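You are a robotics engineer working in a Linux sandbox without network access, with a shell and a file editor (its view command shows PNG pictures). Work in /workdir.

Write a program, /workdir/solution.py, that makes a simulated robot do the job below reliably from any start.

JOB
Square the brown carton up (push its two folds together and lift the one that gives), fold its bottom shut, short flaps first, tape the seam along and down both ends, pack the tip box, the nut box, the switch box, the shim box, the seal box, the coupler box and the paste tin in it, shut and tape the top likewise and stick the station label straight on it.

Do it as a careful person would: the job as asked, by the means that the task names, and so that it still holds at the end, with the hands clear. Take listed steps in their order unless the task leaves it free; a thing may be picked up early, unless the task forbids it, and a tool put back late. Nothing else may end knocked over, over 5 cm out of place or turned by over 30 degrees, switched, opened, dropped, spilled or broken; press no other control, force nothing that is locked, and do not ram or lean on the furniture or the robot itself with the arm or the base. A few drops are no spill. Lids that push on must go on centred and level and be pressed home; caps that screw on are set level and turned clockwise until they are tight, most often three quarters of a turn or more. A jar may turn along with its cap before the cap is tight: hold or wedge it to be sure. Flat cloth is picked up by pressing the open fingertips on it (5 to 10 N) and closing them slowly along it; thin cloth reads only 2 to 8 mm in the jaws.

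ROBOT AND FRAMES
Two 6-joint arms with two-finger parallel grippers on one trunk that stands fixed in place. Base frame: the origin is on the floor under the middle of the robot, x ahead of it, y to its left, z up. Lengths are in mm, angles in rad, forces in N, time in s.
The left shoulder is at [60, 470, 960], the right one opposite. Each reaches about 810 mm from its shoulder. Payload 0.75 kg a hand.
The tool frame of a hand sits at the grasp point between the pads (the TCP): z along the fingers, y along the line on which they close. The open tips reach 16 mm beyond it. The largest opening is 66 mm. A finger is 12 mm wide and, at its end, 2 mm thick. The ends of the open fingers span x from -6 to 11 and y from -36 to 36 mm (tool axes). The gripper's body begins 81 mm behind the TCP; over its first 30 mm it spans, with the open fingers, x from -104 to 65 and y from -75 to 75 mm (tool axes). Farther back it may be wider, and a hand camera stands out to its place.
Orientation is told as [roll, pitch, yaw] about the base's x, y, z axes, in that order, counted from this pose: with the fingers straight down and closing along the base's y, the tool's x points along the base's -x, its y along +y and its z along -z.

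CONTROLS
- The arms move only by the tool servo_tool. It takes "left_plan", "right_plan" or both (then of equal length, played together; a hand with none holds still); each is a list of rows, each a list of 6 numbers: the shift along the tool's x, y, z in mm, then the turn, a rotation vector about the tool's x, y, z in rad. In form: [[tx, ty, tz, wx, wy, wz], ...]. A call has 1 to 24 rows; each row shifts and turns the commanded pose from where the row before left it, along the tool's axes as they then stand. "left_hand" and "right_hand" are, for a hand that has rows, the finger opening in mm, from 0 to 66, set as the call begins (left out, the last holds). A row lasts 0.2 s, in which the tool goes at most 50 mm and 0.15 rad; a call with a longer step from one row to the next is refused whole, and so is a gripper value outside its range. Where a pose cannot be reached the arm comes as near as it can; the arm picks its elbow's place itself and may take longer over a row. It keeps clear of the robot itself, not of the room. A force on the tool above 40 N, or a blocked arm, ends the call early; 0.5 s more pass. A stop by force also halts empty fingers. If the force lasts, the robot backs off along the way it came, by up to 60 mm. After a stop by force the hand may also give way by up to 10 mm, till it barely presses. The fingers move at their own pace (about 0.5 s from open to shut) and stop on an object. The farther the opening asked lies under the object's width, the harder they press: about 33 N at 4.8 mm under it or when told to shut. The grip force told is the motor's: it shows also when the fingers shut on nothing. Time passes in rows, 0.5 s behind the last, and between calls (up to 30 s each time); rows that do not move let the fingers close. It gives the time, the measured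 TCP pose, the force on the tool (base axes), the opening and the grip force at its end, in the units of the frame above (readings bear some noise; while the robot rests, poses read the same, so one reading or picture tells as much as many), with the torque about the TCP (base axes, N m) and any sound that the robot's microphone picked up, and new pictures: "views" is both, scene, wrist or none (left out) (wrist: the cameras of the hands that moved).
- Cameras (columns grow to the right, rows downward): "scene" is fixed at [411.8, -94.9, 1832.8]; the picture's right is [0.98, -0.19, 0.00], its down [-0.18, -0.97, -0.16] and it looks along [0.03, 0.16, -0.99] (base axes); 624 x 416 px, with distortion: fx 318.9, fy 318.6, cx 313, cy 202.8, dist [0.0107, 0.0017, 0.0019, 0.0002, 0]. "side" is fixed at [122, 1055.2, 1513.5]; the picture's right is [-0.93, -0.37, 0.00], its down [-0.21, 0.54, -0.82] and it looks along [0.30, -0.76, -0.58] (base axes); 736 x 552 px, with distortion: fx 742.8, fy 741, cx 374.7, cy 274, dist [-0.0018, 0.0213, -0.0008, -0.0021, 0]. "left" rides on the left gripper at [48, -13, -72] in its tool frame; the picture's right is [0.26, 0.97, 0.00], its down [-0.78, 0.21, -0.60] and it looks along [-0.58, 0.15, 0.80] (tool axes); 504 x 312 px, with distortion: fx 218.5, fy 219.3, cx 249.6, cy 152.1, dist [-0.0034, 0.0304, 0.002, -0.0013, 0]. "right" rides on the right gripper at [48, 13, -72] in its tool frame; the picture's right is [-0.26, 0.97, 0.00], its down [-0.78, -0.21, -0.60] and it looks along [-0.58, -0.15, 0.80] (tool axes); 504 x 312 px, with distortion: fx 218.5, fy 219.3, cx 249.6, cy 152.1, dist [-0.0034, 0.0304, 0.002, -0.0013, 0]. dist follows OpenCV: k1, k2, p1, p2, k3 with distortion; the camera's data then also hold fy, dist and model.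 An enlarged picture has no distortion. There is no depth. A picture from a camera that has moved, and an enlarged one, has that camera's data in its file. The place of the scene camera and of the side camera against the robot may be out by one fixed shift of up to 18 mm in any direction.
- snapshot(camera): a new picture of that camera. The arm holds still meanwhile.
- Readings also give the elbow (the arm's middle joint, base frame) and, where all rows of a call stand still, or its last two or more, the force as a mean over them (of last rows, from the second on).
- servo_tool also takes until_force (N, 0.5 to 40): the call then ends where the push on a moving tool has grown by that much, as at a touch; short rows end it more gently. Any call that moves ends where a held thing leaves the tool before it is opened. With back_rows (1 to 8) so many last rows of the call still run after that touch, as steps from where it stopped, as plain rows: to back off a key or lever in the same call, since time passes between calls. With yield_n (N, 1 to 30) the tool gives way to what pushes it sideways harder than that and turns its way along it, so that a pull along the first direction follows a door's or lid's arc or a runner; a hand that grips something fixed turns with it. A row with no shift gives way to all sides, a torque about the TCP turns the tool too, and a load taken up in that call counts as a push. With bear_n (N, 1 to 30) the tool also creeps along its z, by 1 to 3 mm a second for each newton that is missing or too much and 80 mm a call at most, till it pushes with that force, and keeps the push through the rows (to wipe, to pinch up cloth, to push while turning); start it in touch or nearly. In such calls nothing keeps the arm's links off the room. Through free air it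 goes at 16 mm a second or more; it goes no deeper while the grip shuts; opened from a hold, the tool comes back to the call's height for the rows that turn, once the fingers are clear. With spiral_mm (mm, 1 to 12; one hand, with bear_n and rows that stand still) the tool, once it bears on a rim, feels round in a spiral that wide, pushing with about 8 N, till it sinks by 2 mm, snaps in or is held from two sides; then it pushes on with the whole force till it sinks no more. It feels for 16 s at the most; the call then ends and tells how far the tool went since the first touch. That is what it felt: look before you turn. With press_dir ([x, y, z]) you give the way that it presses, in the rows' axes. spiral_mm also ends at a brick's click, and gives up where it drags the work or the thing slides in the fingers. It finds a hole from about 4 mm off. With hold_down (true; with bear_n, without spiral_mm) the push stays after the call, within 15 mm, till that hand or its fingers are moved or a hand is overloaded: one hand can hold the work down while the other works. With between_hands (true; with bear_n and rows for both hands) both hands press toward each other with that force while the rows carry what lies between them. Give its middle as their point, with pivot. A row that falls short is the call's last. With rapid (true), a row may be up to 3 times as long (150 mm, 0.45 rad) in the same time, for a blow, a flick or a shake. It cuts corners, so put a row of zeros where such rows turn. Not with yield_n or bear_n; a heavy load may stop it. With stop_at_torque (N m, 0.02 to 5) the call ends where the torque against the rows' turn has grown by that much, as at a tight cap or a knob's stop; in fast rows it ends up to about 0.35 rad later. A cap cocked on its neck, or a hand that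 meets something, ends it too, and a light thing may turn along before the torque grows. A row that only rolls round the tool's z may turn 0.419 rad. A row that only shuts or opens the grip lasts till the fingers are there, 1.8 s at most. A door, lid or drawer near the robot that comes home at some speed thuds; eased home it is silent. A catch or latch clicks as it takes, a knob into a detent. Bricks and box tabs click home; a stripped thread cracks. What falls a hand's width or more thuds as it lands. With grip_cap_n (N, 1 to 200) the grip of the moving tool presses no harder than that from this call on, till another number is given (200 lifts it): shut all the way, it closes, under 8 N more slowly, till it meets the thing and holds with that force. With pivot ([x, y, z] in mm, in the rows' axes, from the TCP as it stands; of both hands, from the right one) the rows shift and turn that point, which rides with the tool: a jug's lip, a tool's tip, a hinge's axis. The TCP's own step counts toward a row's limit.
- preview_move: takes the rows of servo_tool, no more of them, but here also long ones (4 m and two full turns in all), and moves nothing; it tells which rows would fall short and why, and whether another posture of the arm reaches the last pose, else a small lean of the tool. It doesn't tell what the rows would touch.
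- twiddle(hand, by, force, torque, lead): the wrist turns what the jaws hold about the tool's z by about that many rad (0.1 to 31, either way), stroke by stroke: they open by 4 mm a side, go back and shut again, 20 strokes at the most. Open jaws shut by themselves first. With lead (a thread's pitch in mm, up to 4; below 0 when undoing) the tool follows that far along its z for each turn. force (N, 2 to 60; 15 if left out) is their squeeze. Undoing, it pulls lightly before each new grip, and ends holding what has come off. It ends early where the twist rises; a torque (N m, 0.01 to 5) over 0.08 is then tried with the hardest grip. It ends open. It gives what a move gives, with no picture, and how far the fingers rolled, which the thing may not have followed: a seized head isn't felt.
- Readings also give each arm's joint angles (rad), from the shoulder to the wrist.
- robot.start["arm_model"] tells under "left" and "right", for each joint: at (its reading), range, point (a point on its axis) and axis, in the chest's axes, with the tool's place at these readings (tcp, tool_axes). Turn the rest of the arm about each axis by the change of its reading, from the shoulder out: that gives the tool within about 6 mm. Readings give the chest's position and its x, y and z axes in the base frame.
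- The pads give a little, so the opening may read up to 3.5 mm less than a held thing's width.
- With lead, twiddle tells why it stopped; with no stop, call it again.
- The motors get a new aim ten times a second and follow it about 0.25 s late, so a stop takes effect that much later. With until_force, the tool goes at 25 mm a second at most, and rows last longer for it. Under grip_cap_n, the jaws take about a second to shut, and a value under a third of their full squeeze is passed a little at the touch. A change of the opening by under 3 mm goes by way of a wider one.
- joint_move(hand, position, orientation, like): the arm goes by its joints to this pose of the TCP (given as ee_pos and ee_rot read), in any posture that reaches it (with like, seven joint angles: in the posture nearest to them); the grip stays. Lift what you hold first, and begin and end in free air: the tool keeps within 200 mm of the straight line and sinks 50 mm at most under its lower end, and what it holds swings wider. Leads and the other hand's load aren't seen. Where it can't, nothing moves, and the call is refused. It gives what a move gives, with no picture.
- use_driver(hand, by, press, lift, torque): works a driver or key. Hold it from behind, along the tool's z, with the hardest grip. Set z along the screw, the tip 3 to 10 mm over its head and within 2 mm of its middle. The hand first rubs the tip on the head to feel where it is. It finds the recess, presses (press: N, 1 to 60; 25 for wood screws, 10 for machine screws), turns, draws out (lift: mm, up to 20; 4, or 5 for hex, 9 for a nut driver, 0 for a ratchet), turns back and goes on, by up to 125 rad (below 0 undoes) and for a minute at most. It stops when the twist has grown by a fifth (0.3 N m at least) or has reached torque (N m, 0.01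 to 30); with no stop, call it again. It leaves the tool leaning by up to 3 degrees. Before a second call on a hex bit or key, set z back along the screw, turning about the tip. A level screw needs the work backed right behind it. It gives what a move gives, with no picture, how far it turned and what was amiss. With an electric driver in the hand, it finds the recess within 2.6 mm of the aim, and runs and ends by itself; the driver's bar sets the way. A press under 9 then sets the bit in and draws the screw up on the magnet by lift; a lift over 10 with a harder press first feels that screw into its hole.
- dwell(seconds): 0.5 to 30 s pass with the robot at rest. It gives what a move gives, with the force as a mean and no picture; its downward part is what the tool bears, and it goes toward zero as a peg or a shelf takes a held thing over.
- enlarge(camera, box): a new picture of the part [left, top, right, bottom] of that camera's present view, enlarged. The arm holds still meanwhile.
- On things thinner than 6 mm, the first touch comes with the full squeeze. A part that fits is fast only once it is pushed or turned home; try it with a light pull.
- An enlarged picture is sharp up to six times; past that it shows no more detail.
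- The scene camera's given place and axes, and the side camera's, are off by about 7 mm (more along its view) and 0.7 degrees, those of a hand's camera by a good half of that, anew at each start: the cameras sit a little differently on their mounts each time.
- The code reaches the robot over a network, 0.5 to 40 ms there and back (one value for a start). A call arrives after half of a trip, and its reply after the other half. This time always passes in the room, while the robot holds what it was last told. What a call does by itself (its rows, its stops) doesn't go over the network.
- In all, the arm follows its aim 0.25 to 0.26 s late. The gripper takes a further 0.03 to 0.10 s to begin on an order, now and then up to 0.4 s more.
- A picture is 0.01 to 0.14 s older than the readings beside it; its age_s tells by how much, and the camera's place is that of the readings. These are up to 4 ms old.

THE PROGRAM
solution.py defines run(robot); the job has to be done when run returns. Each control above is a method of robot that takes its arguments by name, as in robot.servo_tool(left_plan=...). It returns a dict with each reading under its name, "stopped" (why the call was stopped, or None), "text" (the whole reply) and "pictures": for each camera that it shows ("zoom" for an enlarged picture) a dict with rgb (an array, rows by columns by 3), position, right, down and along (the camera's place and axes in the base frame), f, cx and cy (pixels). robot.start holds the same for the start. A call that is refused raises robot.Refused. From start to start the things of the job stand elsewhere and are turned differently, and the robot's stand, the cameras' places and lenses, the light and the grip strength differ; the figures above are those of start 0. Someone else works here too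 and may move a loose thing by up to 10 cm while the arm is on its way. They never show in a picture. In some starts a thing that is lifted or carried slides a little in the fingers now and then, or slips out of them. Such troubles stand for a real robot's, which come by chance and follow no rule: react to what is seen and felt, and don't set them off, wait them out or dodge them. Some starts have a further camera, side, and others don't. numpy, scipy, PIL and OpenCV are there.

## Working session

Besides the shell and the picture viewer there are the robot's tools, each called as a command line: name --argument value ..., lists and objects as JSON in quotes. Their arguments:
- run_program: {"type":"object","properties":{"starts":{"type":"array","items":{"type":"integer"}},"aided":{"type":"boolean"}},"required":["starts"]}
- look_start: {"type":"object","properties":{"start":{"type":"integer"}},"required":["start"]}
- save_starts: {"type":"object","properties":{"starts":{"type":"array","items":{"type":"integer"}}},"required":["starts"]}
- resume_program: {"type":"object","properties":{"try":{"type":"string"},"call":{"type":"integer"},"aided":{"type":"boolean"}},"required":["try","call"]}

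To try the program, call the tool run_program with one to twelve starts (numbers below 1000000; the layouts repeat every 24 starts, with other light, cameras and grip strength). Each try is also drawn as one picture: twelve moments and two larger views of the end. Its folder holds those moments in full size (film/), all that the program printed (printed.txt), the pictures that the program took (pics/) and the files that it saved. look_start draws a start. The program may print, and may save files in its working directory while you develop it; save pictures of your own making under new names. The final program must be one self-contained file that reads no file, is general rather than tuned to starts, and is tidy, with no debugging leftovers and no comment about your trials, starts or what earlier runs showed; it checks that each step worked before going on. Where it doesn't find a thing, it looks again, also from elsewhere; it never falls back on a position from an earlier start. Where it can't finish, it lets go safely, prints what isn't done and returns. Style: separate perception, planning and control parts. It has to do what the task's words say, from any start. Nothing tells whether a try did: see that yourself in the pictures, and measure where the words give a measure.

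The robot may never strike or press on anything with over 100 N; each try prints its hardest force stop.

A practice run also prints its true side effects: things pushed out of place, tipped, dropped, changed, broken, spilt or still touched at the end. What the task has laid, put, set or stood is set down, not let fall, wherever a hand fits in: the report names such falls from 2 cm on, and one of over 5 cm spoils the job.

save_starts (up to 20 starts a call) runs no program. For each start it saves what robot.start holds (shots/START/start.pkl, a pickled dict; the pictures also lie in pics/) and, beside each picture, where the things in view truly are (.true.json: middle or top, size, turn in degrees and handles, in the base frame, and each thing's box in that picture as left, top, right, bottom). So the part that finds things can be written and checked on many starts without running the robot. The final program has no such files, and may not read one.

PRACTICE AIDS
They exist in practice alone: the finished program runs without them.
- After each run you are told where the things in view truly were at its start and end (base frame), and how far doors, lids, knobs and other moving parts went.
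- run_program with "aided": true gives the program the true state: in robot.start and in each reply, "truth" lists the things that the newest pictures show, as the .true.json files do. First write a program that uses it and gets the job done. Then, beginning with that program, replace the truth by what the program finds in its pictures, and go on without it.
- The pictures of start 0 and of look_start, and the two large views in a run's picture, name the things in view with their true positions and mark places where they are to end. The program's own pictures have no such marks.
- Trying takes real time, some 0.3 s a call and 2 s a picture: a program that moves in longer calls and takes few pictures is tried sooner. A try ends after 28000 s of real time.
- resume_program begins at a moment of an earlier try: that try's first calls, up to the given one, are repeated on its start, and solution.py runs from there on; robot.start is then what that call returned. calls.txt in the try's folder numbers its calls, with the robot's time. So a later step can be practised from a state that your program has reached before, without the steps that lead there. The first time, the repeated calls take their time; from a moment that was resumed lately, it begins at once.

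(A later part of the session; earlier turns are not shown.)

```bash
cd /workdir && cat src/job.py
```

```text
# ---------------------------------------------------------------------------
# The job
# ---------------------------------------------------------------------------

PARKED = vec(-0.3, -0.5, 2.0, 0, 1.2, 0)
HANGING = vec(0.4, 0, 1.7, 0, 1.4, -2.4)     # the right arm, about, with the tape gun hanging from it
NO_PUSH = np.zeros(3)
ASKEW = (0, -5, 5, -9, 9)
SHARES = np.linspace(0, 1, 9)
ALONG_FOLD = dict(along=(0, -18, 18, -36, 36))


class Job:
    """The steps of the job, and what they know of the things."""

    def __init__(self, robot):
        self.rig = Rig(robot)
        self.left, self.right = self.rig.left, self.rig.right
        self.eyes = Eyes(self.rig)
        self.planner = Planner(self.rig.arms.values())
        self.carton, self.gun, self.feeder, self.label = Carton(), Gun(), Feeder(), Label()
        self.goods = packing_list()
        self.edge = None        # the table's near edge
        self.gun_place = None   # where the gun was taken from, until it is back
        self.laying = None      # the plan for laying the label, once that has left the feeder
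        self.hidden = None      # a thing that the hands hide in the present step
        self.touched = None     # the thing that the hands have gone to work on in the present step

    def steps(self):
        def closing(end):
            return [(f'folding the short {end} flaps', self.fold_short_flaps),
                    ('turning the carton to the tape gun', self.present),
                    (f'folding the long {end} flaps', self.fold_long_flaps),
                    ('fetching the tape gun', self.fetch_gun),
                    (f'taping the {end}', self.tape),
                    ('putting the tape gun back', self.return_gun)]

        return [('finding the things', self.survey),
                ('squaring the carton up', self.square),
                ('standing it on its top', self.stand),
                *closing('bottom'),
                ('sliding the carton back', self.slide_back),
                ('turning it over', self.turn_over),
                *((f'packing the {good.name}', functools.partial(self.pack, good)) for good in self.goods),
                *closing('top'),
                ('sticking the label on', self.stick_label),
                ('pressing the label down', self.press_label),
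                ('having the label straight', self.check_label)]

    # Mishaps

    def attempt(self, name, step, tries=8):
        """Does a step, and again after a mishap. Each step goes on from the state that it finds."""
        self.hidden = self.touched = None
        for count in range(tries):
            try:
                if count:
                    self.recover()
                return step()
            except (Failed, self.rig.robot.Refused) as failure:
                print(f'While {name}: {failure}')
        raise Failed(name)

    def recover(self):
        """Takes note of what has slipped, brings the hands into free air and finds the things in work again."""
        for arm in self.rig.arms.values():
            if arm.lost:
                self.touched = arm.held
                arm.held.state[:2] = (arm.held.state[:2] + arm.held.pose[0][:2]) / 2
                arm.take(None)
            if not arm.steady:
                self.withdraw(arm)
        if self.touched and not self.touched.arm:
            self.touched.upset, self.touched = True, None
        self.carton.let_go()
        if self.edge and not self.look() and not self.left.steady:
            self.find(self.carton)
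        for thing in self.planner.things[1:]:
            if thing.upset:
                self.find(thing)

    def withdraw(self, arm):
        self.rig.go(arm, arm.target, push=NO_PUSH)
        if arm.opening < 12 and not arm.held:
            self.rig.grip(arm, 14)
        for _ in range(3):
            pose = self.planner.retreat(arm)
            if pose:
                self.rig.go(arm, pose, speed=80)

    def give_up(self):
        """Sets down what the hands hold and takes them out of the way, as far as that can be done."""
        self.left.steady = False
        for action in (self.recover, self.return_gun, self.return_good, lambda: self.park(self.left, self.right)):
            with contextlib.suppress(Failed, self.rig.robot.Refused):
                action()

    # Moving about and looking

    def travel(self, arm, joints, opening=None):
        if opening not in (None, arm.asked):
            self.rig.grip(arm, opening)
        route = self.planner.route(arm, joints)
        if not route:
            raise Failed(f'the {arm.name} arm has no free way')
        for stop in route:
            self.rig.swing(arm, stop)

    def park(self, *arms):
        for arm in arms:
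            if np.abs(arm.joints - PARKED).max() > 0.1:
                self.travel(arm, PARKED)

    def plan(self, arm, grasp, stages, options, scenes=None, **how):
        plan = self.planner.choose(arm, grasp, stages, options, scenes or self.planner.obstacles(), **how)
        if plan.score < -0.6:
            raise Failed(f'the {arm.name} hand has no room to work')
        return plan

    def approach(self, arm, opening, grasp, stages, options, scenes=None, **how):
        """Plans a grasp, takes the arm to its first stage and gives the chosen way."""
        plan = self.plan(arm, grasp, stages, options, scenes, opening=opening, **how)
        self.travel(arm, plan.track[0], opening)
        return plan.way

    def around(self, carton=None, pose=None):
        """The obstacles with the carton in another state or pose, or without it."""
        return self.planner.obstacles([self.carton], carton.blocks(pose) if carton else ())

    def locate(self, thing, cameras, span=110):
        others = [good for good in self.goods if good is not thing and good in self.planner.things]
        return self.eyes.locate(thing, cameras, span, others if thing in self.goods else ())

    def look(self, *hands):
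        """Measures the carton without moving the arms. Tells whether it was seen."""
        return self.locate(self.carton, ('scene', *hands))

    def find(self, thing, span=110):
        """Finds a thing with the scene camera or, with the arms out of the way, from several sides."""
        if not thing.upset and self.locate(thing, ['scene'], span):
            return
        self.park(*(arm for arm in (self.left, self.right) if not arm.busy))
        if self.locate(thing, ['scene'], span + 120):
            return
        arm = self.left if thing.state[1] > 0 else self.right
        for joints in viewpoints(arm, thing.middle + EZ * 50):
            if not arm.busy and self.planner.route(arm, joints):
                self.travel(arm, joints)
                if self.locate(thing, [arm.name], span + 60):
                    return
        raise Failed(f'the {thing.name} is not to be seen')

    def confirm(self, thing, *views):
        """Measures a thing again just before the hands touch it. Raises Failed if they have to begin anew."""
        before = thing.pose
        if not any(self.locate(thing, view) for view in views or [['scene']]) and self.hidden is not thing:
            self.hidden = thing
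            self.find(thing)
            raise Failed(f'the {thing.name} was out of sight')
        distance, angle = gap(before, thing.pose)
        if distance > 15 or angle > 0.15:
            raise Failed(f'the {thing.name} has been moved')
        self.touched = thing

    def drag(self, arm, opening, thing, goal):
        """Slides a thing over the table to where its copy goal is, with the fingertips on its top."""
        press = self.approach(arm, opening, press_top, [(thing, 50), (thing, 0), (goal, 0), (goal, 50)],
                              dict(side=(0, -45, 90, -90, 180), lean=(10, 20, 30)))
        self.confirm(thing, ['scene'], [arm.name])
        self.rig.go(arm, press(thing, 0), speed=60)
        self.rig.go(arm, [press(thing, -2), press(goal, -2)], push=-6 * EZ, speed=60)
        self.rig.go(arm, [press(goal, 0), press(goal, 90)], push=NO_PUSH)
        thing.state[:] = goal.state
        self.find(thing)

    # The steps

    def survey(self):
        self.rig.move(raised(self.left, 1100), raised(self.right, 1100))
        self.park(self.left, self.right)
        overview = self.eyes.picture('scene', vec(450, 0, TABLE), 560)
        overview.camera.grey = table_grey([overview])
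        things = [self.carton, self.gun, self.feeder, *self.goods]
        self.planner.things = []
        for thing in things:
            self.find(thing, 130 if thing is self.carton else 220)
            self.planner.things.append(thing)
        board = Board()
        if self.eyes.locate(board, span=160):
            self.planner.things.append(board)
        pictures = [self.eyes.picture('scene', self.carton.middle, self.carton.VIEW)]
        believed = overview.camera.pose()
        for arm in (self.left, self.right):
            for joints in viewpoints(arm, self.carton.middle):
                self.travel(arm, joints)
                pictures.append(self.eyes.picture(arm.name))
            self.park(arm)
        self.confirm(self.carton)
        if not self.eyes.calibrate(self.carton, pictures):
            raise Failed('the cameras do not agree on the carton')
        correction = compose(overview.camera.pose(), inverse(believed))
        for thing in self.planner.things[1:]:
            thing.state[:2] = compose(correction, thing.pose)[0][:2]
        for thing in things[1:]:
            self.find(thing)
        self.edge = table_edge(overview)

    def fold_plans(self, carton):
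        """The plans of both hands for opening the flat carton."""
        return (self.planner.choose(self.left, functools.partial(stop_fold, carton),
                                    [(0, 80, 25), (0, 1, 25), (30, 1, 30)], ALONG_FOLD, self.around(), opening=0),
                self.planner.choose(self.right, functools.partial(fork_fold, carton),
                                    [(0, -10, 110), (0, -10, -3), (15, 0), *((a, -25) for a in range(45, 136, 30))],
                                    ALONG_FOLD, self.around(), opening=62))

    def square(self):
        """Pushes the folds together, lifts the right one and bends the carton well past square, so that it stays."""
        rig, left, right, carton = self.rig, self.left, self.right, self.carton

        def ease(carton):
            return min(plan.score for plan in self.fold_plans(carton))

        if carton.state[carton.SKEW] > 75:
            return
        for _ in range(2):
            if ease(carton) < 0.2:
                slides = itertools.product(range(-25, 76, 25), range(-24, 25, 12), (0, -6, 6))
                self.drag(right, 66, carton, self.planner.free_place(carton, slides, ease))
        plans = self.fold_plans(carton)
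        if ease(carton) < -0.6:
            raise Failed('there is no room round the carton')
        self.travel(left, plans[0].track[0], 0)
        self.travel(right, plans[1].track[0], 62)
        stop, fork = (plan.way for plan in plans)
        self.confirm(carton)
        rig.move([stop(0, 80, 25), stop(0, 20, 25)], [fork(0, -10, 110), fork(0, -10, 60)])
        rig.move(stop(0, 1, 25), fork(0, -10, -7), speed=60)
        up = 1.5 + right.give[2]
        rig.go(right, fork(0, -10, up), speed=40)
        rig.go(right, fork(0, 2, up), speed=40)
        line = unit((stop(0, 0, 25)[0] - fork(0, 0)[0]) * (1, 1, 0))
        rig.move(left.target, right.target, speed=40, push=dict(left=-18 * line, right=18 * line))
        if (right.give - left.give) @ line > 30:
            raise Failed('the fingers have slipped off a fold')
        rig.go(right, fork(10, 3), speed=50)
        rig.move([left.target] * 2, [fork(20, 3), fork(30, 3)], speed=60, push=dict(left=-9 * line, right=9 * line))
        if (left.give - right.give) @ line > 8:
            rig.go(right, [fork(15, 3), fork(0, 0, up)], speed=60)
            raise Failed('the carton has risen without opening')
        rise = ((40, 0, 25), (50, 8, 25), (60, 16, 26), (70, 24, 28), (82, 30, 30))     # angle, slide, lean
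        rig.move([stop(slide, 3, lean) for _, slide, lean in rise], [fork(a, 3 - slide) for a, slide, _ in rise],
                 speed=60, push=dict(left=-5 * line, right=5 * line - 2 * EZ))
        rig.go(right, right.target, push=3.5 * line - 15 * EZ)
        rig.move([stop(15, 18, 30), stop(-10, 70, 30)], [fork(88, -27), fork(97, -27)], speed=80,
                 push=dict(left=NO_PUSH, right=3 * line - 12 * EZ))
        rig.go(left, stop(-110, 160, 25))
        rig.go(right, [fork(a, -27) for a in range(107, 136, 7)], push=line - 5 * EZ, speed=70)
        rig.pause(10)
        rig.go(right, [fork(a, -27) for a in range(135, 89, -9)], push=-5 * EZ, speed=70)
        rig.go(right, [right.target, drawn_back(right.target, 80)], push=NO_PUSH, speed=60)
        carton.state[:2] += line[:2] * (85 * cosd(carton.state[carton.SKEW]) - 43)
        carton.state[carton.SKEW] = 90
        if not self.look('left') or carton.state[carton.SKEW] < 70:
            raise Failed('the carton did not stay open')

    def carry(self, x, y, yaw, roll=0, force=5.0):
        """Takes the carton between both hands to another place: sliding it, or rolling it about its length.

        For rolling, the jaws of the two hands stand crosswise, so that it cannot swivel between two fingertips.
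        """
        rig, carton = self.rig, self.carton
        if roll:
            grasp, opening, leans = hold_wall, 56, (0, 15, -15, 30, -30, 42, -42)
            spins, options = {HEAD: (45, 135, -45, -135, 0, 180), TAIL: (90, -90)}, dict(first=leans, last=leans)
        else:
            grasp, opening, leans = touch_wall, 0, (0, 20, -20, 40, -40, 55, 70)
            spins = dict.fromkeys((HEAD, TAIL), (0, 180))
            options = dict(out=((45, 45), (60, 60), (35, 35), (60, 35)), first=leans, last=leans)
        stages = carriage(carton, x, y, yaw, roll)
        stages = [(*stages[0], 25, 20), *stages, (*stages[-1], 25, 20)]
        scenes = [self.around(carton, stage[0]) for stage in stages]
        holds = [self.approach(arm, opening, functools.partial(grasp, side), stages, dict(spin=spins[side], **options),
                               scenes) for arm, side in ((self.left, HEAD), (self.right, TAIL))]
        self.confirm(carton)
        stages = carriage(carton, x, y, yaw, roll)

        def move(*stages, squeeze=0.0, **how):
            ways = [[hold(*stage) for stage in stages] for hold in holds]
            inward = unit(ways[1][len(stages) // 2][0] - ways[0][len(stages) // 2][0]) * squeeze
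            rig.move(*ways, push=dict(left=inward, right=-inward), **how)

        move((*stages[0], 14))
        move(stages[0], speed=50)
        move(stages[0], squeeze=force)
        try:
            for first in (1, 5):
                move(*stages[first:first + 4], squeeze=force, speed=130)
        finally:
            (place, axes), done = min(stages, key=lambda stage: np.dot(gap(holds[1](*stage), rig.right.pose), (1, 99)))
< truncated lines 301-385 >
...ct(toward=(-70, -55, -85)), scenes((70, 0), (70, 45), (70, 90)))
        rig.go(right, fold(0))
        rig.move([left.target] * 3, [fold(a) for a in (15, 30, 45)], speed=70,
                 push=dict(left=2 * across - 3 * EZ, right=-1.5 * across))
        rig.move([left.target] * 3, [fold(a) for a in (60, 75, 90)], speed=70, push=dict(left=-3 * EZ, right=-8 * EZ))
        rig.go(left, [pinch(55), pinch(40)], push=NO_PUSH)
        rig.grip(left, 30)
        rig.go(left, pinch(40, 45))
        hold = self.plan(left, functools.partial(straddle, carton), [(40, 20), (90,)], dict(pitch=(38, 48)),
                         scenes((40, 90), (90, 90)), opening=52, like=left.joints).way
        rig.go(left, [shifted(hold(40, 25), carton.pose[1][:, 0] * 70), hold(40, 15)], 52)
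        carton.flaps[:] = 40, 90, 90, 90
        self.look()
        carton.flaps[FAR] = 88
        rig.go(left, [hold(a) for a in (50, 70, 90)], speed=70, push=-5 * EZ)
        rig.bear(left, 20)
        rig.go(right, [fold(90, 10), drawn_back(fold(90, 40), 80)], push=NO_PUSH)
        if abs(left.pose[0][2] - hold(90)[0][2]) > 9:
            raise Failed('the flaps are not shut')
        carton.flaps[:] = 90
        self.look()
        left.steady = True

    def lift_gun(self):
        rig, right, gun = self.rig, self.right, self.gun
        gun.hold[:] = gun.HOLD
        pick = self.approach(right, 50, functools.partial(pick_gun, gun), [(70,), (35,), (0,)], dict(askew=ASKEW),
                             like=HANGING)
        self.confirm(gun, ['scene'], ['right'])
        rig.go(right, [pick(35), pick(0)], speed=80)
        rig.grip(right, 0)
        if not 17 < right.opening < 28:
            raise Failed('the jaws have missed the handle')
        self.gun_place = self.gun_place or copy.deepcopy(gun)
        right.take(gun)
        rig.go(right, [pick(35), pick(70)], speed=80)

    def swing_gun(self, goal):
        """Takes the held gun along the way between its place (0) and the carton (1)."""
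        plan = self.plan(self.right, functools.partial(carry_gun, self.gun, self.carton), list(zip(SHARES)),
                         dict(height=(1240, 1215, 1265), swerve=(0, 50, 100)), like=HANGING, touching=False)
        here = min(SHARES, key=lambda share: gap(plan.way(share), self.right.target)[1])
        if here == 0 < goal:
            self.travel(self.right, plan.track[0])
        if here != goal:
            self.rig.go(self.right, [plan.way(share) for share in np.linspace(here, goal, len(SHARES))], speed=120)

    def fetch_gun(self):
        if not self.gun.arm:
            self.lift_gun()
        self.swing_gun(1)

    def roll(self, *stages, speed=40, felt=0.0, **how):
        """Takes the gun through stages of taping; felt is how much higher the carton feels than it looks."""
        poses = [shifted(roll_gun(self.carton, self.gun, *stage), EZ * felt) for stage in stages]
        self.rig.go(self.right, poses, speed=speed, **how)

    def rewind_gun(self):
        """Takes the gun off the carton, so that the tape snaps, and back over it to the tail."""
        along, across, up = compose(inverse(self.carton.pose), self.gun.pose)[0]
        if along > -WALL - 12 and abs(across) < 120:
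            self.rig.go(self.right, self.right.target, push=NO_PUSH)
            down_head = along > 0 and up < Carton.TOP
            away = [(WALL + 20, -40, 50), (WALL + 90, -35, 20)] if down_head else []
            self.roll(*away, (along + 70 * down_head, 40, 12), (-165, 40, 20), GUN_READY, speed=110)

    def tape_wall(self, stages, rips, felt=0.0):
        """Rolls the gun along an end wall, just hard enough for the tape: more would pry the jaws open.

        The last two stages are left out once so many rips of the tape have been heard.
        """
        right, out, effort, sag = self.right, np.sign(stages[0][0]), 5.5, 0.0
        self.roll(stages[0], felt=felt)
        for stage in stages:
            for _ in range(4):
                sag += 0.6 * (right.give[2] - sag)
                self.roll((*stage, 0.9 * out * effort), felt=felt - sag, push=-out * effort * self.carton.pose[1][:, 0])
                missing = Gun.PRESS - right.side_force
                effort = min(effort + missing, 12)
                if missing < 0.3:
                    break
            if stage in stages[-3:] and self.rig.rips >= rips:
                break
        self.roll(stage, felt=felt - sag / 2, push=NO_PUSH, speed=80)

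    def tape_seam(self, stages, felt=0.0):
        """Rolls the gun along the seam, and gives how much higher that feels than it looks."""
        for stage in stages:
            self.roll(stage, felt=felt, push=-10 * EZ, wait=1)
            felt = np.clip(felt + self.right.give[2], -14, 14)
        return felt

    @contextlib.contextmanager
    def listening(self, part, rips):
        """Checks that the tape is heard to rip off the roll all along a part of the strip, and not to snap."""
        rips += self.rig.rips
        yield rips
        if self.rig.rips < rips:
            raise Failed(f'the tape has not taken hold all over the {part}')

    def tape(self):
        """Rolls one strip up the tail, along the seam and down the head, and tears it off."""
        rig, left, carton = self.rig, self.left, self.carton
        if not self.gun.arm:
            self.fetch_gun()
        self.rewind_gun()
        if compose(inverse(carton.pose), left.pose)[0][1] < -30:
            self.shift_hold(functools.partial(straddle, carton, 90), pitch=(38, 48))
        rig.bear(left, 20)
        self.roll(GUN_READY)
        self.eyes.measure_hold(self.gun)
        rig.rips = 0
        with self.listening('tail', 3) as rips:
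            self.tape_wall(UP_TAIL, rips)
        with self.listening('seam', 7):
            with self.listening('first half of the seam', 3):
                self.roll((-WALL, SEAM + 14, 17), (-111, SEAM + 14, 12), (-111, SEAM + 6, 12))
                felt = self.tape_seam(FIRST_HALF)
            self.shift_hold(functools.partial(hold_far, carton), toward=(115, 100, 130), pitch=(50, 40))
            rig.bear(left, 22)
            felt = self.tape_seam(SECOND_HALF, felt)
        with self.listening('head', 3) as rips:
            self.roll((WALL - 10, SEAM + 6, 20), (WALL + 4, SEAM + 6, 45), felt=felt, push=NO_PUSH, speed=80)
            self.tape_wall(DOWN_HEAD, rips, felt)
        self.rewind_gun()
        left.steady = False
        rig.go(left, [left.target, drawn_back(shifted(left.target, EZ * 40), 60)], push=NO_PUSH)
        self.park(left)

    def shift_hold(self, grasp, **options):
        """Moves the left hand to another spot on the shut flaps."""
        self.rig.go(self.left, [self.left.target, drawn_back(self.left.target, 60)], push=NO_PUSH)
        hold = self.approach(self.left, 52, grasp, [(35,), (0,)], options)
        self.rig.go(self.left, hold(0), speed=60)

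    def return_gun(self):
        """Lays the gun where it was taken from. It is taken up again if it comes to lie elsewhere."""
        rig, right, gun = self.rig, self.right, self.gun
        if self.gun_place and not gun.arm:
            self.check_gun()
        if not self.gun_place:
            return
        if not gun.arm:
            self.lift_gun()
        gun.state[:] = self.gun_place.state
        self.rewind_gun()
        self.swing_gun(0)
        lay = self.approach(right, None, functools.partial(pick_gun, gun), [(70,), (35,), (0,)],
                            dict(askew=ASKEW, ahead=(0, 7, 14)), like=HANGING)
        rig.go(right, [lay(35), lay(22)], speed=60)
        rest = rig.lower(right, lay, (12, 6, 0, -6))
        right.take(None)
        rig.go(right, lay(min(rest, 0)), wait=2)
        rig.grip(right, 50)
        rig.go(right, [lay(35), lay(70)])
        if not self.check_gun():
            raise Failed('the tape gun is not at its place')

    def check_gun(self):
        """Tells whether the gun is seen to lie where it was taken from."""
        gun, place = self.gun, self.gun_place
        self.find(gun)
        if np.linalg.norm(gun.middle - place.middle) < 22 and gap(gun.pose, place.pose)[1] < 0.2:
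            self.gun_place = None
        return not self.gun_place

    def pick_plan(self, good, copied=None):
        return self.planner.choose(self.left, functools.partial(pick_good, copied or good), [(10, 65), (0,), (70,)],
                                   dict(spin=good.SPINS), self.planner.obstacles([good]),
                                   opening=good.opening, touching=False)

    def pick_up(self, good):
        """Takes a good off the table. One that leaves the fingers no room is drawn clear first."""
        rig, left = self.rig, self.left
        if self.pick_plan(good).score < 0:
            slides = [(x, y, 0) for x in range(-90, 91, 30) for y in range(-90, 121, 30)
                      if good.state[0] + x > self.edge + 45]
            goal = self.planner.free_place(good, slides, lambda copied: self.pick_plan(good, copied).score)
            self.drag(left, 14, good, goal)
        plan = self.pick_plan(good)
        if plan.score < -0.2:
            raise Failed(f'there is no room round the {good.name}')
        self.travel(left, plan.track[0], good.opening)
        self.confirm(good, ['left'], ['scene'])
        rig.go(left, [plan.way(10, 35), plan.way(0)], speed=80)
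        rig.grip(left, 0)
        if abs(left.opening + 2 - good.size[1]) > 5:
            rig.grip(left, 66)
            raise Failed(f'the jaws have missed the {good.name}')
        left.take(good)
        rig.go(left, plan.way(70))

    def pack(self, good):
        """Sets a good down in its slot, unless it has slipped out of the jaws into the carton."""
        rig, left, carton = self.rig, self.left, self.carton
        self.park(self.right)
        if not good.arm:
            if carton.holds(good):
                return
            self.pick_up(good)
        self.look()
        stow = self.approach(left, None, functools.partial(stow_good, carton, good), [(210,), (120,), (60,), (12,)], {})
        self.confirm(carton, ['scene'], ['scene', 'left'])
        rig.go(left, [stow(200), stow(50)], speed=110)
        rest, tilt = rig.lower(left, stow, (38, 28, 18, 10, 4, -2, -8)), abs(good.slot.tilt)
        good.state[:] = *good.pose[0][:2], carton.state[2]
        left.take(None)
        self.planner.things.remove(good)
        rig.go(left, stow(rest - 2, tilt / 4), good.size[1] + 8 + tilt / 3, wait=2)
        rig.go(left, [stow(rest + 35, tilt / 4), stow(210)])

    def return_good(self):
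        """Sets a held good back on the table."""
        good = self.left.held
        if good:
            lay = self.approach(self.left, None, functools.partial(pick_good, good), [(70,), (20,)],
                                dict(spin=good.SPINS))
            self.rig.lower(self.left, lay, (20, 10, 4, -2))
            self.left.take(None)
            self.rig.grip(self.left, 66)
            self.rig.go(self.left, lay(70))

    def peel_plan(self, pinch):
        return self.planner.choose(self.right, functools.partial(pinch_label, self.feeder, **pinch),
                                   [(-45, 50), (-29, 0), (0, 0), (-20, 110)], dict(pitch=(35, 42)),
                                   self.planner.obstacles(), opening=30)

    def lay_plan(self, pinch):
        return self.planner.choose(self.right, functools.partial(lay_label, self.carton, **pinch),
                                   [(40, 130), (2, 14), (-40, 16)], dict(spin=(180, 0), side=(1, -1), pitch=(35, 42)),
                                   self.planner.obstacles(), opening=20)

    def peel_label(self):
        """Peels the label off the feeder, with a pinch that also serves to lay it down."""
        rig, right = self.rig, self.right

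        def ease(pinch):
            score = self.peel_plan(pinch).score
            return min(score, self.lay_plan(pinch).score, 0.7) if score > -0.6 else score

        self.find(self.carton)
        pinch = max((dict(askew=askew, roll=roll) for askew in (0, 20, -20, 35, -35, 50, -50, 65, -65)
                     for roll in (90, -90)), key=ease)
        if ease(pinch) < -0.6:
            raise Failed('the right hand has no room to work')
        peel, lay = self.peel_plan(pinch), self.lay_plan(pinch)
        self.travel(right, peel.track[0], 30)
        self.confirm(self.feeder, ['scene'], ['right'])
        rig.go(right, [peel.way(-29, 0), peel.way(0, 0)], speed=60)
        rig.grip(right, 0)
        rig.go(right, peel.way(-20, 5), speed=25)
        self.laying, self.touched = lay, None
        self.label.grip = tip_at(Label.PINCH, aim(pinch['askew'], 0, pinch['roll']))
        right.take(self.label)
        rig.go(right, peel.way(-20, 110), speed=75)

    def stick_label(self):
        """Touches the label's hanging end down on the carton and lays the rest after it."""
        rig, right, label = self.rig, self.right, self.label
        if not self.laying:
            self.peel_label()
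        if label.arm:
            _, lay, track = self.laying
            self.travel(right, track[0])
            self.look()
            label.lie_on(self.carton, lay.keywords['side'], lay.keywords['spin'])
            rig.go(right, lay(43, 90))
            right.take(None)
            rig.go(right, [lay(100 - 99 * cosd(a), 99 * sind(a)) for a in (50, 40, 30, 20, 8)], speed=40)
            rig.grip(right, 20)
            rig.go(right, [lay(-40, 16), lay(-40, 80)], speed=50)
        self.park(right)
        if not self.locate(label, ['scene']) and self.locate(self.feeder, ['scene']):
            self.laying = None
            raise Failed('the label is still on the feeder')
        self.find(label)

    def press_label(self):
        """Dabs the label down, from its middle to its ends."""
        rig, right = self.rig, self.right
        dab = self.approach(right, 40, functools.partial(dab_label, self.label), [(0, 60), (46, 0), (-46, 0)],
                            dict(spin=(0, 180), lean=(0, 15, -15)))
        for along in (0, 23, 46, -23, -46):
            rig.go(right, [dab(along, 20), dab(along, 6)], speed=90)
            rig.lower(right, functools.partial(dab, along), (-3, -7))
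            rig.go(right, dab(along, 20))
        rig.go(right, dab(-46, 80))
        self.park(self.left, right)

    def check_label(self):
        self.find(self.carton)
        self.find(self.label)
        askew = abs(wrap(self.label.state[2] - self.carton.state[2], 180))
        if askew > 8:
            raise Failed(f'the label is {askew:.0f} degrees askew')


def run(robot):
    job = Job(robot)
    steps = job.steps()
    for index, (name, step) in enumerate(steps):
        try:
            job.attempt(name, step)
        except Failed:
            job.give_up()
            print('Not done:', ', '.join(name for name, _ in steps[index:]))
            return
    print('The carton is packed, taped and labelled.')
```

```bash
cd /workdir && cat src/plan.py
```

```text
# ---------------------------------------------------------------------------
# Planning
# ---------------------------------------------------------------------------

# The table top, the robot's platform and the feet of its arms.
FURNITURE = [(vec(*centre), np.eye(3), vec(*half)) for centre, half in (
    ((700, 0, TABLE - 100), (480, 900, 100)), ((0, 0, 803), (180, 620, 30)),
    ((60, 470, 900), (70, 70, 90)), ((60, -470, 900), (70, 70, 90)))]

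# Stages of taping: the roller's place along and above the seam, and the gun's tilt.
WALL, SEAM = Carton.END + Gun.ROLLER, Gun.ROLLER - 1
GUN_READY = -160, -44, 7
UP_TAIL = [(-WALL, up, tilt) for up, tilt in ((-45, 6), (-34, 7), (-24, 8), (-17, 9), (-12, 10), (-8, 12))]
FIRST_HALF = [(-111, SEAM, 12), (-109, SEAM, 12), (-60, SEAM, 8), (10, SEAM, 0)]
SECOND_HALF = [(65, SEAM, 12), (114, SEAM, 12)]
DOWN_HEAD = [(WALL, up, tilt) for up, tilt in ((-8, 52), (-20, 54), (-32, 55), (-46, 55), (-52, 55), (-58, 55))]

BENCH = vec(395, -60, 150)      # the carton's place and yaw at which both arms get at its flaps best

Plan = namedtuple('Plan', 'score way track')


class Planner:
    """Chooses ways for the arms that keep them clear of the things, of each other and of their limits."""

    def __init__(self, arms):
        self.arms = list(arms)
        self.things = []
        self.random = np.random.default_rng(0)

    def obstacles(self, without=(), extra=()):
        things = [thing for thing in self.things if not thing.arm and thing not in without]
        return Blocks([*FURNITURE, *extra, *(block for thing in things for block in thing.blocks())])

    def beside(self, thing, extra=()):
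        """What else stands on the table."""
        return Blocks([*extra, *(block for other in self.things if other is not thing for block in other.blocks())])

    def partner(self, arm):
        """The spheres of the other arm."""
        other, = (a for a in self.arms if a is not arm)
        return arm_spheres(other, other.joints)

    @staticmethod
    def clearance(arm, joints, blocks, partner=None, opening=None, touching=False):
        """The least distance of an arm from the blocks, the other arm and itself.

        With touching, the fingertips and what they hold may meet the blocks.
        """
        centres, radii = arm_spheres(arm, joints, opening)
        loose = slice((len(arm.cargo) + FINGERTIPS) * touching, -4)
        distances = [blocks.distance(centres[loose]) - radii[loose],
                     cdist(centres[:-13], centres[-10:]) - radii[:-13, None] - radii[-10:] + 12]
        if partner is not None:
            distances.append(cdist(centres, partner[0]) - radii[:, None] - partner[1] - 8)
        return min(d.min() for d in distances)

    def rate(self, arm, joints, poses, scenes, partner=None, opening=None, touching=True):
        """How good a way is, from 0 (just possible) to 1, and its track of joint angles."""
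        track = arm.trace(joints, poses)
        if track is None:
            return -np.inf, None
        margins = [arm.slack(track) / 0.25, (0.62 - np.abs(np.diff(track, axis=0)).max()) / 0.3,
                   np.abs(track[:, 4]).min() / 0.25]
        places, room = np.array([arm.pose_at(q)[0] for q in track]), 1
        for pose, blocks in zip(poses, scenes if isinstance(scenes, list) else itertools.repeat(scenes)):
            joints = arm.nearest(pose, track[np.linalg.norm(places - pose[0], axis=1).argmin()])
            lean = gap(pose, arm.pose_at(joints))[1]
            room = min(room, self.clearance(arm, joints, blocks, partner, opening, touching) / 10,
                       -2 * lean if lean > 0.02 else 1)
        margins = np.minimum([*margins, room], 1)
        return 0.7 * margins.min() + 0.3 * margins.mean() * (margins.min() > 0), track

    def choose(self, arm, grasp, stages, options, scenes, like=None, **how):
        """The best plan for going through the poses grasp(*stage, **option).

        options lists each parameter's values, the preferred ones first. The arm may
        begin in either posture, unless like gives joint angles to keep near to.
        """
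        best = Plan(-np.inf, None, None)
        for ranks in sorted(itertools.product(*(range(len(values)) for values in options.values())), key=sum):
            cost = 0.04 * sum(ranks)
            if best.score > 0.96 - cost:
                break
            way = functools.partial(grasp, **{key: options[key][rank] for key, rank in zip(options, ranks)})
            if any(max(map(arm.slack, arm.postures(way(*stages[end]))), default=-1) < 0.02 for end in (0, -1)):
                continue
            poses = [way(*stage) for stage in stages]
            postures = arm.postures(poses[0])
            for joints in postures if like is None else [min(postures, key=lambda q: np.abs(q - like).sum())]:
                score, track = self.rate(arm, joints, poses, scenes, **how)
                score -= cost + 0.004 * np.abs(joints - arm.joints).sum()
                best = max(best, Plan(score, way, track), key=lambda plan: plan.score)
        return best

    def bench(self, carton, gun, arm, edge):
        """The place and yaw to which the carton can slide so that the tape gun has the easiest run along it."""
        def strain(place):
            return max(taping_reach(carton.moved(*place), gun, arm), 535) + np.linalg.norm((place - BENCH) / (5, 5, 2))

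        hand = compose(gun.pose, (vec(-275, 34.5, 0), np.eye(3))) + (vec(35, 80, 30),)
        others = self.beside(carton, [hand])
        xs = max(375, edge + 110) + np.arange(0, 61, 15)
        for place in sorted(itertools.product(xs, range(-130, -39, 10), range(135, 156, 5)), key=strain):
            if all(others.distance(carton.footprint(pose)).min() > 14 * share
                   for pose, share in carriage(carton, *place, 0)[:1:-1]):
                return place
        raise Failed('there is no room for taping')

    def free_place(self, thing, slides, ease):
        """A copy of a thing after the least of the slides (x, y, yaw) that leaves it clear and easy to work on."""
        others = self.beside(thing)
        for slide in sorted(slides, key=lambda slide: np.linalg.norm(np.multiply(slide, (1, 1, 5)))):
            way = [thing.moved(*thing.state[:3] + np.multiply(slide, share)) for share in (0, 0.5, 1)]
            first, middle, last = (others.distance(stop.footprint()).min() for stop in way)
            if last > 8 and middle > min(first, 0) and ease(way[-1]) > 0.45:
                return way[-1]
        raise Failed(f'there is no room round the {thing.name}')

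    def retreat(self, arm):
        """A pose by which a hand comes away from what it is near to, or None if it is in free air or has no way."""
        blocks, partner = self.obstacles(), self.partner(arm)
        room, back = self.clearance(arm, arm.joints, blocks, partner), -arm.target[1][:, 2]
        for way in (back, unit(back + EZ), EZ) if room < 25 else ():
            pose = shifted(arm.target, way * 60)
            track = arm.trace(arm.goal, [pose])
            if track is not None and all(self.clearance(arm, q, blocks, partner) > min(room - 3, 5) for q in track):
                return pose
        return None

    def route(self, arm, goal, opening=None):
        """Joint angles by which an arm can swing to the goal through free air, or None."""
        blocks, partner, start = self.obstacles(), self.partner(arm), arm.joints
        ends = [(q, self.clearance(arm, q, blocks, partner, opening)) for q in (start, goal)]

        def free(a, b):
            for joints in np.linspace(a, b, 3 + int(self.sweep(a, b) / 20))[1:]:
                need = min(30, *(room - 3 + 0.15 * self.sweep(q, joints) for q, room in ends))
                if arm.slack(joints) < -0.1 or self.clearance(arm, joints, blocks, partner, opening) < need:
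                    return False
            return True

        lifts = sorted(itertools.product((0, 0.15, 0.3, 0.5, 0.8), repeat=2),
                       key=lambda lift: sum(lift) + np.count_nonzero(lift))
        detours = [[q - vec(0, k, 0, 0, 0, 0) for q, k in zip((start, goal), lift) if k] for lift in lifts]
        noise = self.random.normal(size=(500, 2, 6)) * vec(0.25, 0.3, 0.3, 0.3, 0.4, 0.3)
        detours += [list(np.array([start, goal]) + n - vec(0, 0.4, 0, 0, 0, 0)) for n in noise]
        for detour in detours:
            stops = [start, *detour, goal]
            if all(arm.slack(q) > 0 for q in detour) and all(map(free, stops, stops[1:])):
                return [q for a, b in zip(stops, stops[1:]) for q in self.split(arm, a, b)]
        return None

    @staticmethod
    def sweep(a, b):
        """About how far the hand's parts go between two postures."""
        return np.linalg.norm((b - a) * vec(550, 550, 450, 200, 220, 120))

    def split(self, arm, a, b):
        """Cuts a swing into pieces that keep near enough to a straight line for the robot to take them as they are."""
        first, middle, last = (arm.pose_at(q)[0] for q in (a, (a + b) / 2, b))
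        if np.linalg.norm(middle - (first + last) / 2) < 150 and middle[2] > min(first[2], last[2]) - 30:
            return [b]
        return self.split(arm, a, (a + b) / 2) + self.split(arm, (a + b) / 2, b)


def swept(arm, track, opening=None):
    """The spheres of an arm all along a track."""
    return tuple(map(np.concatenate, zip(*(arm_spheres(arm, joints, opening) for joints in track[::2]))))


def raised(arm, height):
    """The arm's target lifted to that height, and drawn in as far as its reach needs."""
    place, axes = arm.target
    wrist = vec(*place[:2], height) - axes[:, 2] * arm.HAND - arm.shoulder
    share = min(1, np.sqrt(560 ** 2 - wrist[2] ** 2) / np.hypot(*wrist[:2]))
    return vec(*(place[:2] + wrist[:2] * (share - 1)), height), axes


def drawn_back(pose, distance):
    return shifted(pose, -pose[1][:, 2] * distance)


def taping_reach(carton, gun, arm):
    """How far the wrist has to go from the shoulder to tape a carton that stands so."""
    wrists = [drawn_back(roll_gun(carton, gun, *stage), arm.HAND)[0] for stage in UP_TAIL + DOWN_HEAD]
    return np.linalg.norm(wrists - arm.shoulder, axis=1).max()


def viewpoints(arm, place):
    """Postures, as unlike as can be, from which an arm's camera sees a place."""
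    for toward, down, roll, wrist in ((0, 30, 135, 0), (120, 30, 135, 0), (90, 30, -135, 0), (60, 30, 135, 1),
                                      (90, 30, 90, 1), (60, 50, 0, 1), (120, 30, 135, 1), (0, 50, 0, 1)):
        hand = aim(toward * arm.sign, down, roll * arm.sign)
        postures = arm.postures(tip_at(place, hand, (-70, -12 * arm.sign, 250)))
        if postures and arm.slack(postures[wrist]) > 0:
            yield postures[wrist]


def carriage(carton, x, y, yaw, roll):
    """The carton's poses on its way to a new place, each with the share of the way that is done."""
    start, (old_yaw, old_roll), way = carton.pose, carton.state[[2, carton.ROLL]], []
    for share in np.linspace(0, 1, 7):
        axes = turn(EZ, old_yaw + (yaw - old_yaw) * share) @ turn(EX, old_roll + roll * share)
        place = vec(*(start[0][:2] * (1 - share) + vec(x, y) * share), carton.rest_height(axes))
        way.append(((place + EZ * (20 if roll else 3), axes), share))
    return [(start, 0), *way, ((place, axes), 1)]


# The ways in which a hand meets a thing. Each gives a tool pose; the planner chooses the keyword parameters.

def press_top(thing, up, *, side, lean):
    """Fingertips on the middle of a thing's top."""
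    x, y, z = thing.pose[0]
    return tip_at((x, y, 2 * z - TABLE + up), aim(thing.state[2] + side, 90 - lean))


def stop_fold(carton, inward, up, lean, *, along):
    """Shut fingers standing on the table at the lying carton's left fold."""
    place, axes = carton.pose
    fold = (carton.LENGTH + carton.WIDTH * cosd(carton.state[carton.SKEW])) / 2
    spot = vec(*place[:2], TABLE + up) + axes @ vec(fold + 11 - inward, 0, along)
    return tip_at(spot, aim(carton.state[2], 90 + lean))


def fork_fold(carton, skew, inward, up=0.0, *, along):
    """Open jaws with the lower tip at the lying carton's right fold, as that rises to the given angle."""
    place, axes = carton.pose
    hinge = (carton.WIDTH * cosd(carton.state[carton.SKEW]) - carton.LENGTH) / 2
    skew = max(skew, carton.state[carton.SKEW] - 2)
    spot = vec(hinge + inward - carton.WIDTH * cosd(skew), carton.THICK + up + carton.WIDTH * sind(skew), along)
    hand = aim(carton.state[2], np.interp(skew, (0, 15, 45, 95, 135), (75, 72, 60, 60, 45)), 90)
    return tip_at(vec(*place[:2], TABLE) + axes @ spot, hand, (0, -31, TIP))


def hold_wall(side, pose, share, off=0.0, up=0.0, *, spin, first, last):
    """Open fingertips, both on a short wall. The hand's slant goes from first to last on the way."""
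    out, slant = EX * (2 - side), first + (last - first) * share
    hand = np.column_stack([np.cross(out, EZ), EZ, -out]) @ turn(EZ, spin) @ turn(EY, slant)
    spot = out * (Carton.LENGTH / 2 + Carton.THICK + off + 5.5 * sind(abs(slant)))
    return shifted(compose(pose, tip_at(spot, hand)), EZ * up)


def touch_wall(side, pose, share, off=0.0, up=0.0, *, spin, out, first, last):
    """Shut fingertips on a short wall.

    On the way, the wrist's outward lean runs through out, and its lean to the near side goes from first to last.
    """
    hand = leaning(spin, np.interp(share, (0.6, 1), out) * (2 - side), first + (last - first) * share)
    spot = vec((2 - side) * (Carton.LENGTH / 2 + Carton.THICK + 1 + off + 5.5 * abs(hand[0, 0])), 0, 10)
    return shifted(compose(pose, tip_at(spot, hand)), EZ * up)


def on_flap(carton, side, angle, along, reach, off, hand):
    """Shut fingertips on the outside of a flap, so far from its hinge."""
    place, axes = carton.hinge(side, angle)
    along *= np.sign(axes[:2, 0].sum())
    spot = place + axes @ vec(along, 2.5 + 5.5 * abs(hand[:, 0] @ axes[:, 1]) + off, reach)
    return compose(carton.pose, tip_at(spot, hand))


def push_short(carton, side, angle, off=0.0, *, spin, out, near):
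    """Fingertips that follow a short flap down. They near its hinge, so that the hand stays clear of the long flaps."""
    out = np.interp(angle, (0, 90, 135), (out + 30, out + 12, out))
    reach = np.interp(angle, (50, 110), (62, 27))
    return on_flap(carton, side, angle, 0, reach, off, leaning(spin, out * (2 - side), near))


def pinch_far(carton, angle, back=0.0, *, pitch):
    """Jaws on the head end of the far flap."""
    place, axes = carton.hinge(FAR, angle)
    return compose(carton.pose, tip_at(place + axes @ vec(-92 - back, 0, 60), turn(-EX, angle) @ aim(180, pitch)))


def wedge_shorts(carton, up, *, pitch):
    """Open fingers in the gap between the short flaps, which their backs hold down."""
    spot = vec(0, -12 + max(0, up - 30) / 2, Carton.HINGE[HEAD] + up)
    return compose(carton.pose, tip_at(spot, aim(-90, pitch)))


def push_near(carton, angle, off=0.0, *, toward):
    """Fingertips that follow the near flap down."""
    return on_flap(carton, NEAR, angle, -10, 66, off, aim(toward, 25 + angle / 6))


def straddle(carton, angle, off=0.0, *, pitch):
    """Open fingertips that bring the far flap down and end on both sides of the seam."""
    return shifted(on_flap(carton, FAR, angle, 65, 60, off, aim(180, pitch)), carton.pose[1][:, 1] * 27)


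def hold_far(carton, up, *, toward, pitch):
    """Open fingertips on the shut far flap, clear of the tape's way."""
    return compose(carton.pose, tip_at((10, -62, Carton.TOP + 5.5 * cosd(pitch) + up), aim(toward, pitch)))


def roll_gun(carton, gun, along, up, tilt, twist=0.0):
    """The gun nose down over the seam, its roller so far along it and above it, its handle tilted ahead.

    It is canted a little, so that pressing seats its tail in the palm. The hand is tilted
    further by the twist that the handle takes in the jaws when the roller is pressed sideways.
    """
    axes = turn(EY, tilt) @ np.column_stack([-EZ, -EX, EY]) @ turn(EY, 1)
    grip = tip_at(gun.hold[:3], turn(EZ, twist) @ gun.grip[1])
    return compose(compose(carton.pose, (vec(along, 0, Carton.TOP + up), axes)), grip)


def pick_gun(gun, up, *, askew, ahead=0):
    """Jaws on the gun's handle, at its place on the table or a little ahead of it."""
    spot = gun.hold[:3] + vec(ahead + max(0, up - 35) / 2, 0, up)
    return compose(gun.home, tip_at(spot, aim(askew, max(gun.hold[3], gun.HOLD[3]), 180)))


def carry_gun(gun, carton, share, *, height, swerve):
    """The gun between its place and the carton. The jaws stay level, and its weight keeps its tail in the palm."""
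    first, last = (drawn_back(pose, Arm.HAND)[0] for pose in (compose(gun.home, gun.grip),
                                                             roll_gun(carton, gun, *GUN_READY)))
    wrist = last + (first + (90, -swerve, 0) - last) * (1 - share ** vec(1, 2, 1))
    wrist[2] = np.interp(share, (0.7, 1), (height, last[2]))
    yaw, pitch = np.interp(share, (0, 0.8), (-20, carton.state[2] - 270)), np.interp(share, (0.6, 1), (55, 90))
    axes = turn(EZ, yaw) @ turn(EY, pitch) @ turn(EZ, GUN_READY[2] * share ** 2)
    return tip_at(wrist, axes @ gun.grip[1], -EZ * Arm.HAND)


def pick_good(good, up, back=0.0, *, spin):
    """Jaws across a good on the table."""
    return compose((good.home[0] + EZ * up, turn(EZ, good.state[2] + spin)), drawn_back(good.grip, back))


def stow_good(carton, good, up, out=0.0):
    """A held good with its lowest edge so far above the carton's floor, and the hand's body between the long flaps."""
    along, _, tilt = good.slot
    axes = turn(EX, tilt)
    body = axes @ drawn_back(good.grip, 88)[0]
    spot = vec(along, np.sign(tilt) * (out - 2) - body[1], np.abs(axes[2]) @ good.size / 2 - Carton.FLOOR + up)
    return compose(compose(carton.pose, (spot, axes)), good.grip)


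def pinch_label(label, ahead, up, *, askew, roll, pitch=35):
    """Jaws, one above the other, on the label's end, which they bend up."""
    spot = Label.PINCH + vec(ahead, 0, up)
    return compose(label.home, tip_at(spot, turn(EY, pitch) @ aim(askew, 0, roll)))


def lay_label(carton, ahead, up, *, side, spin, **grip):
    """The same, over the label's place on the carton."""
    label = Label()
    label.lie_on(carton, side, spin)
    return pinch_label(label, ahead, up, **grip)


def dab_label(label, along, up, *, spin, lean):
    """Open fingertips across the stuck label."""
    return compose(label.home, tip_at((along, 0, up), leaning(spin, lean, 0)))
```

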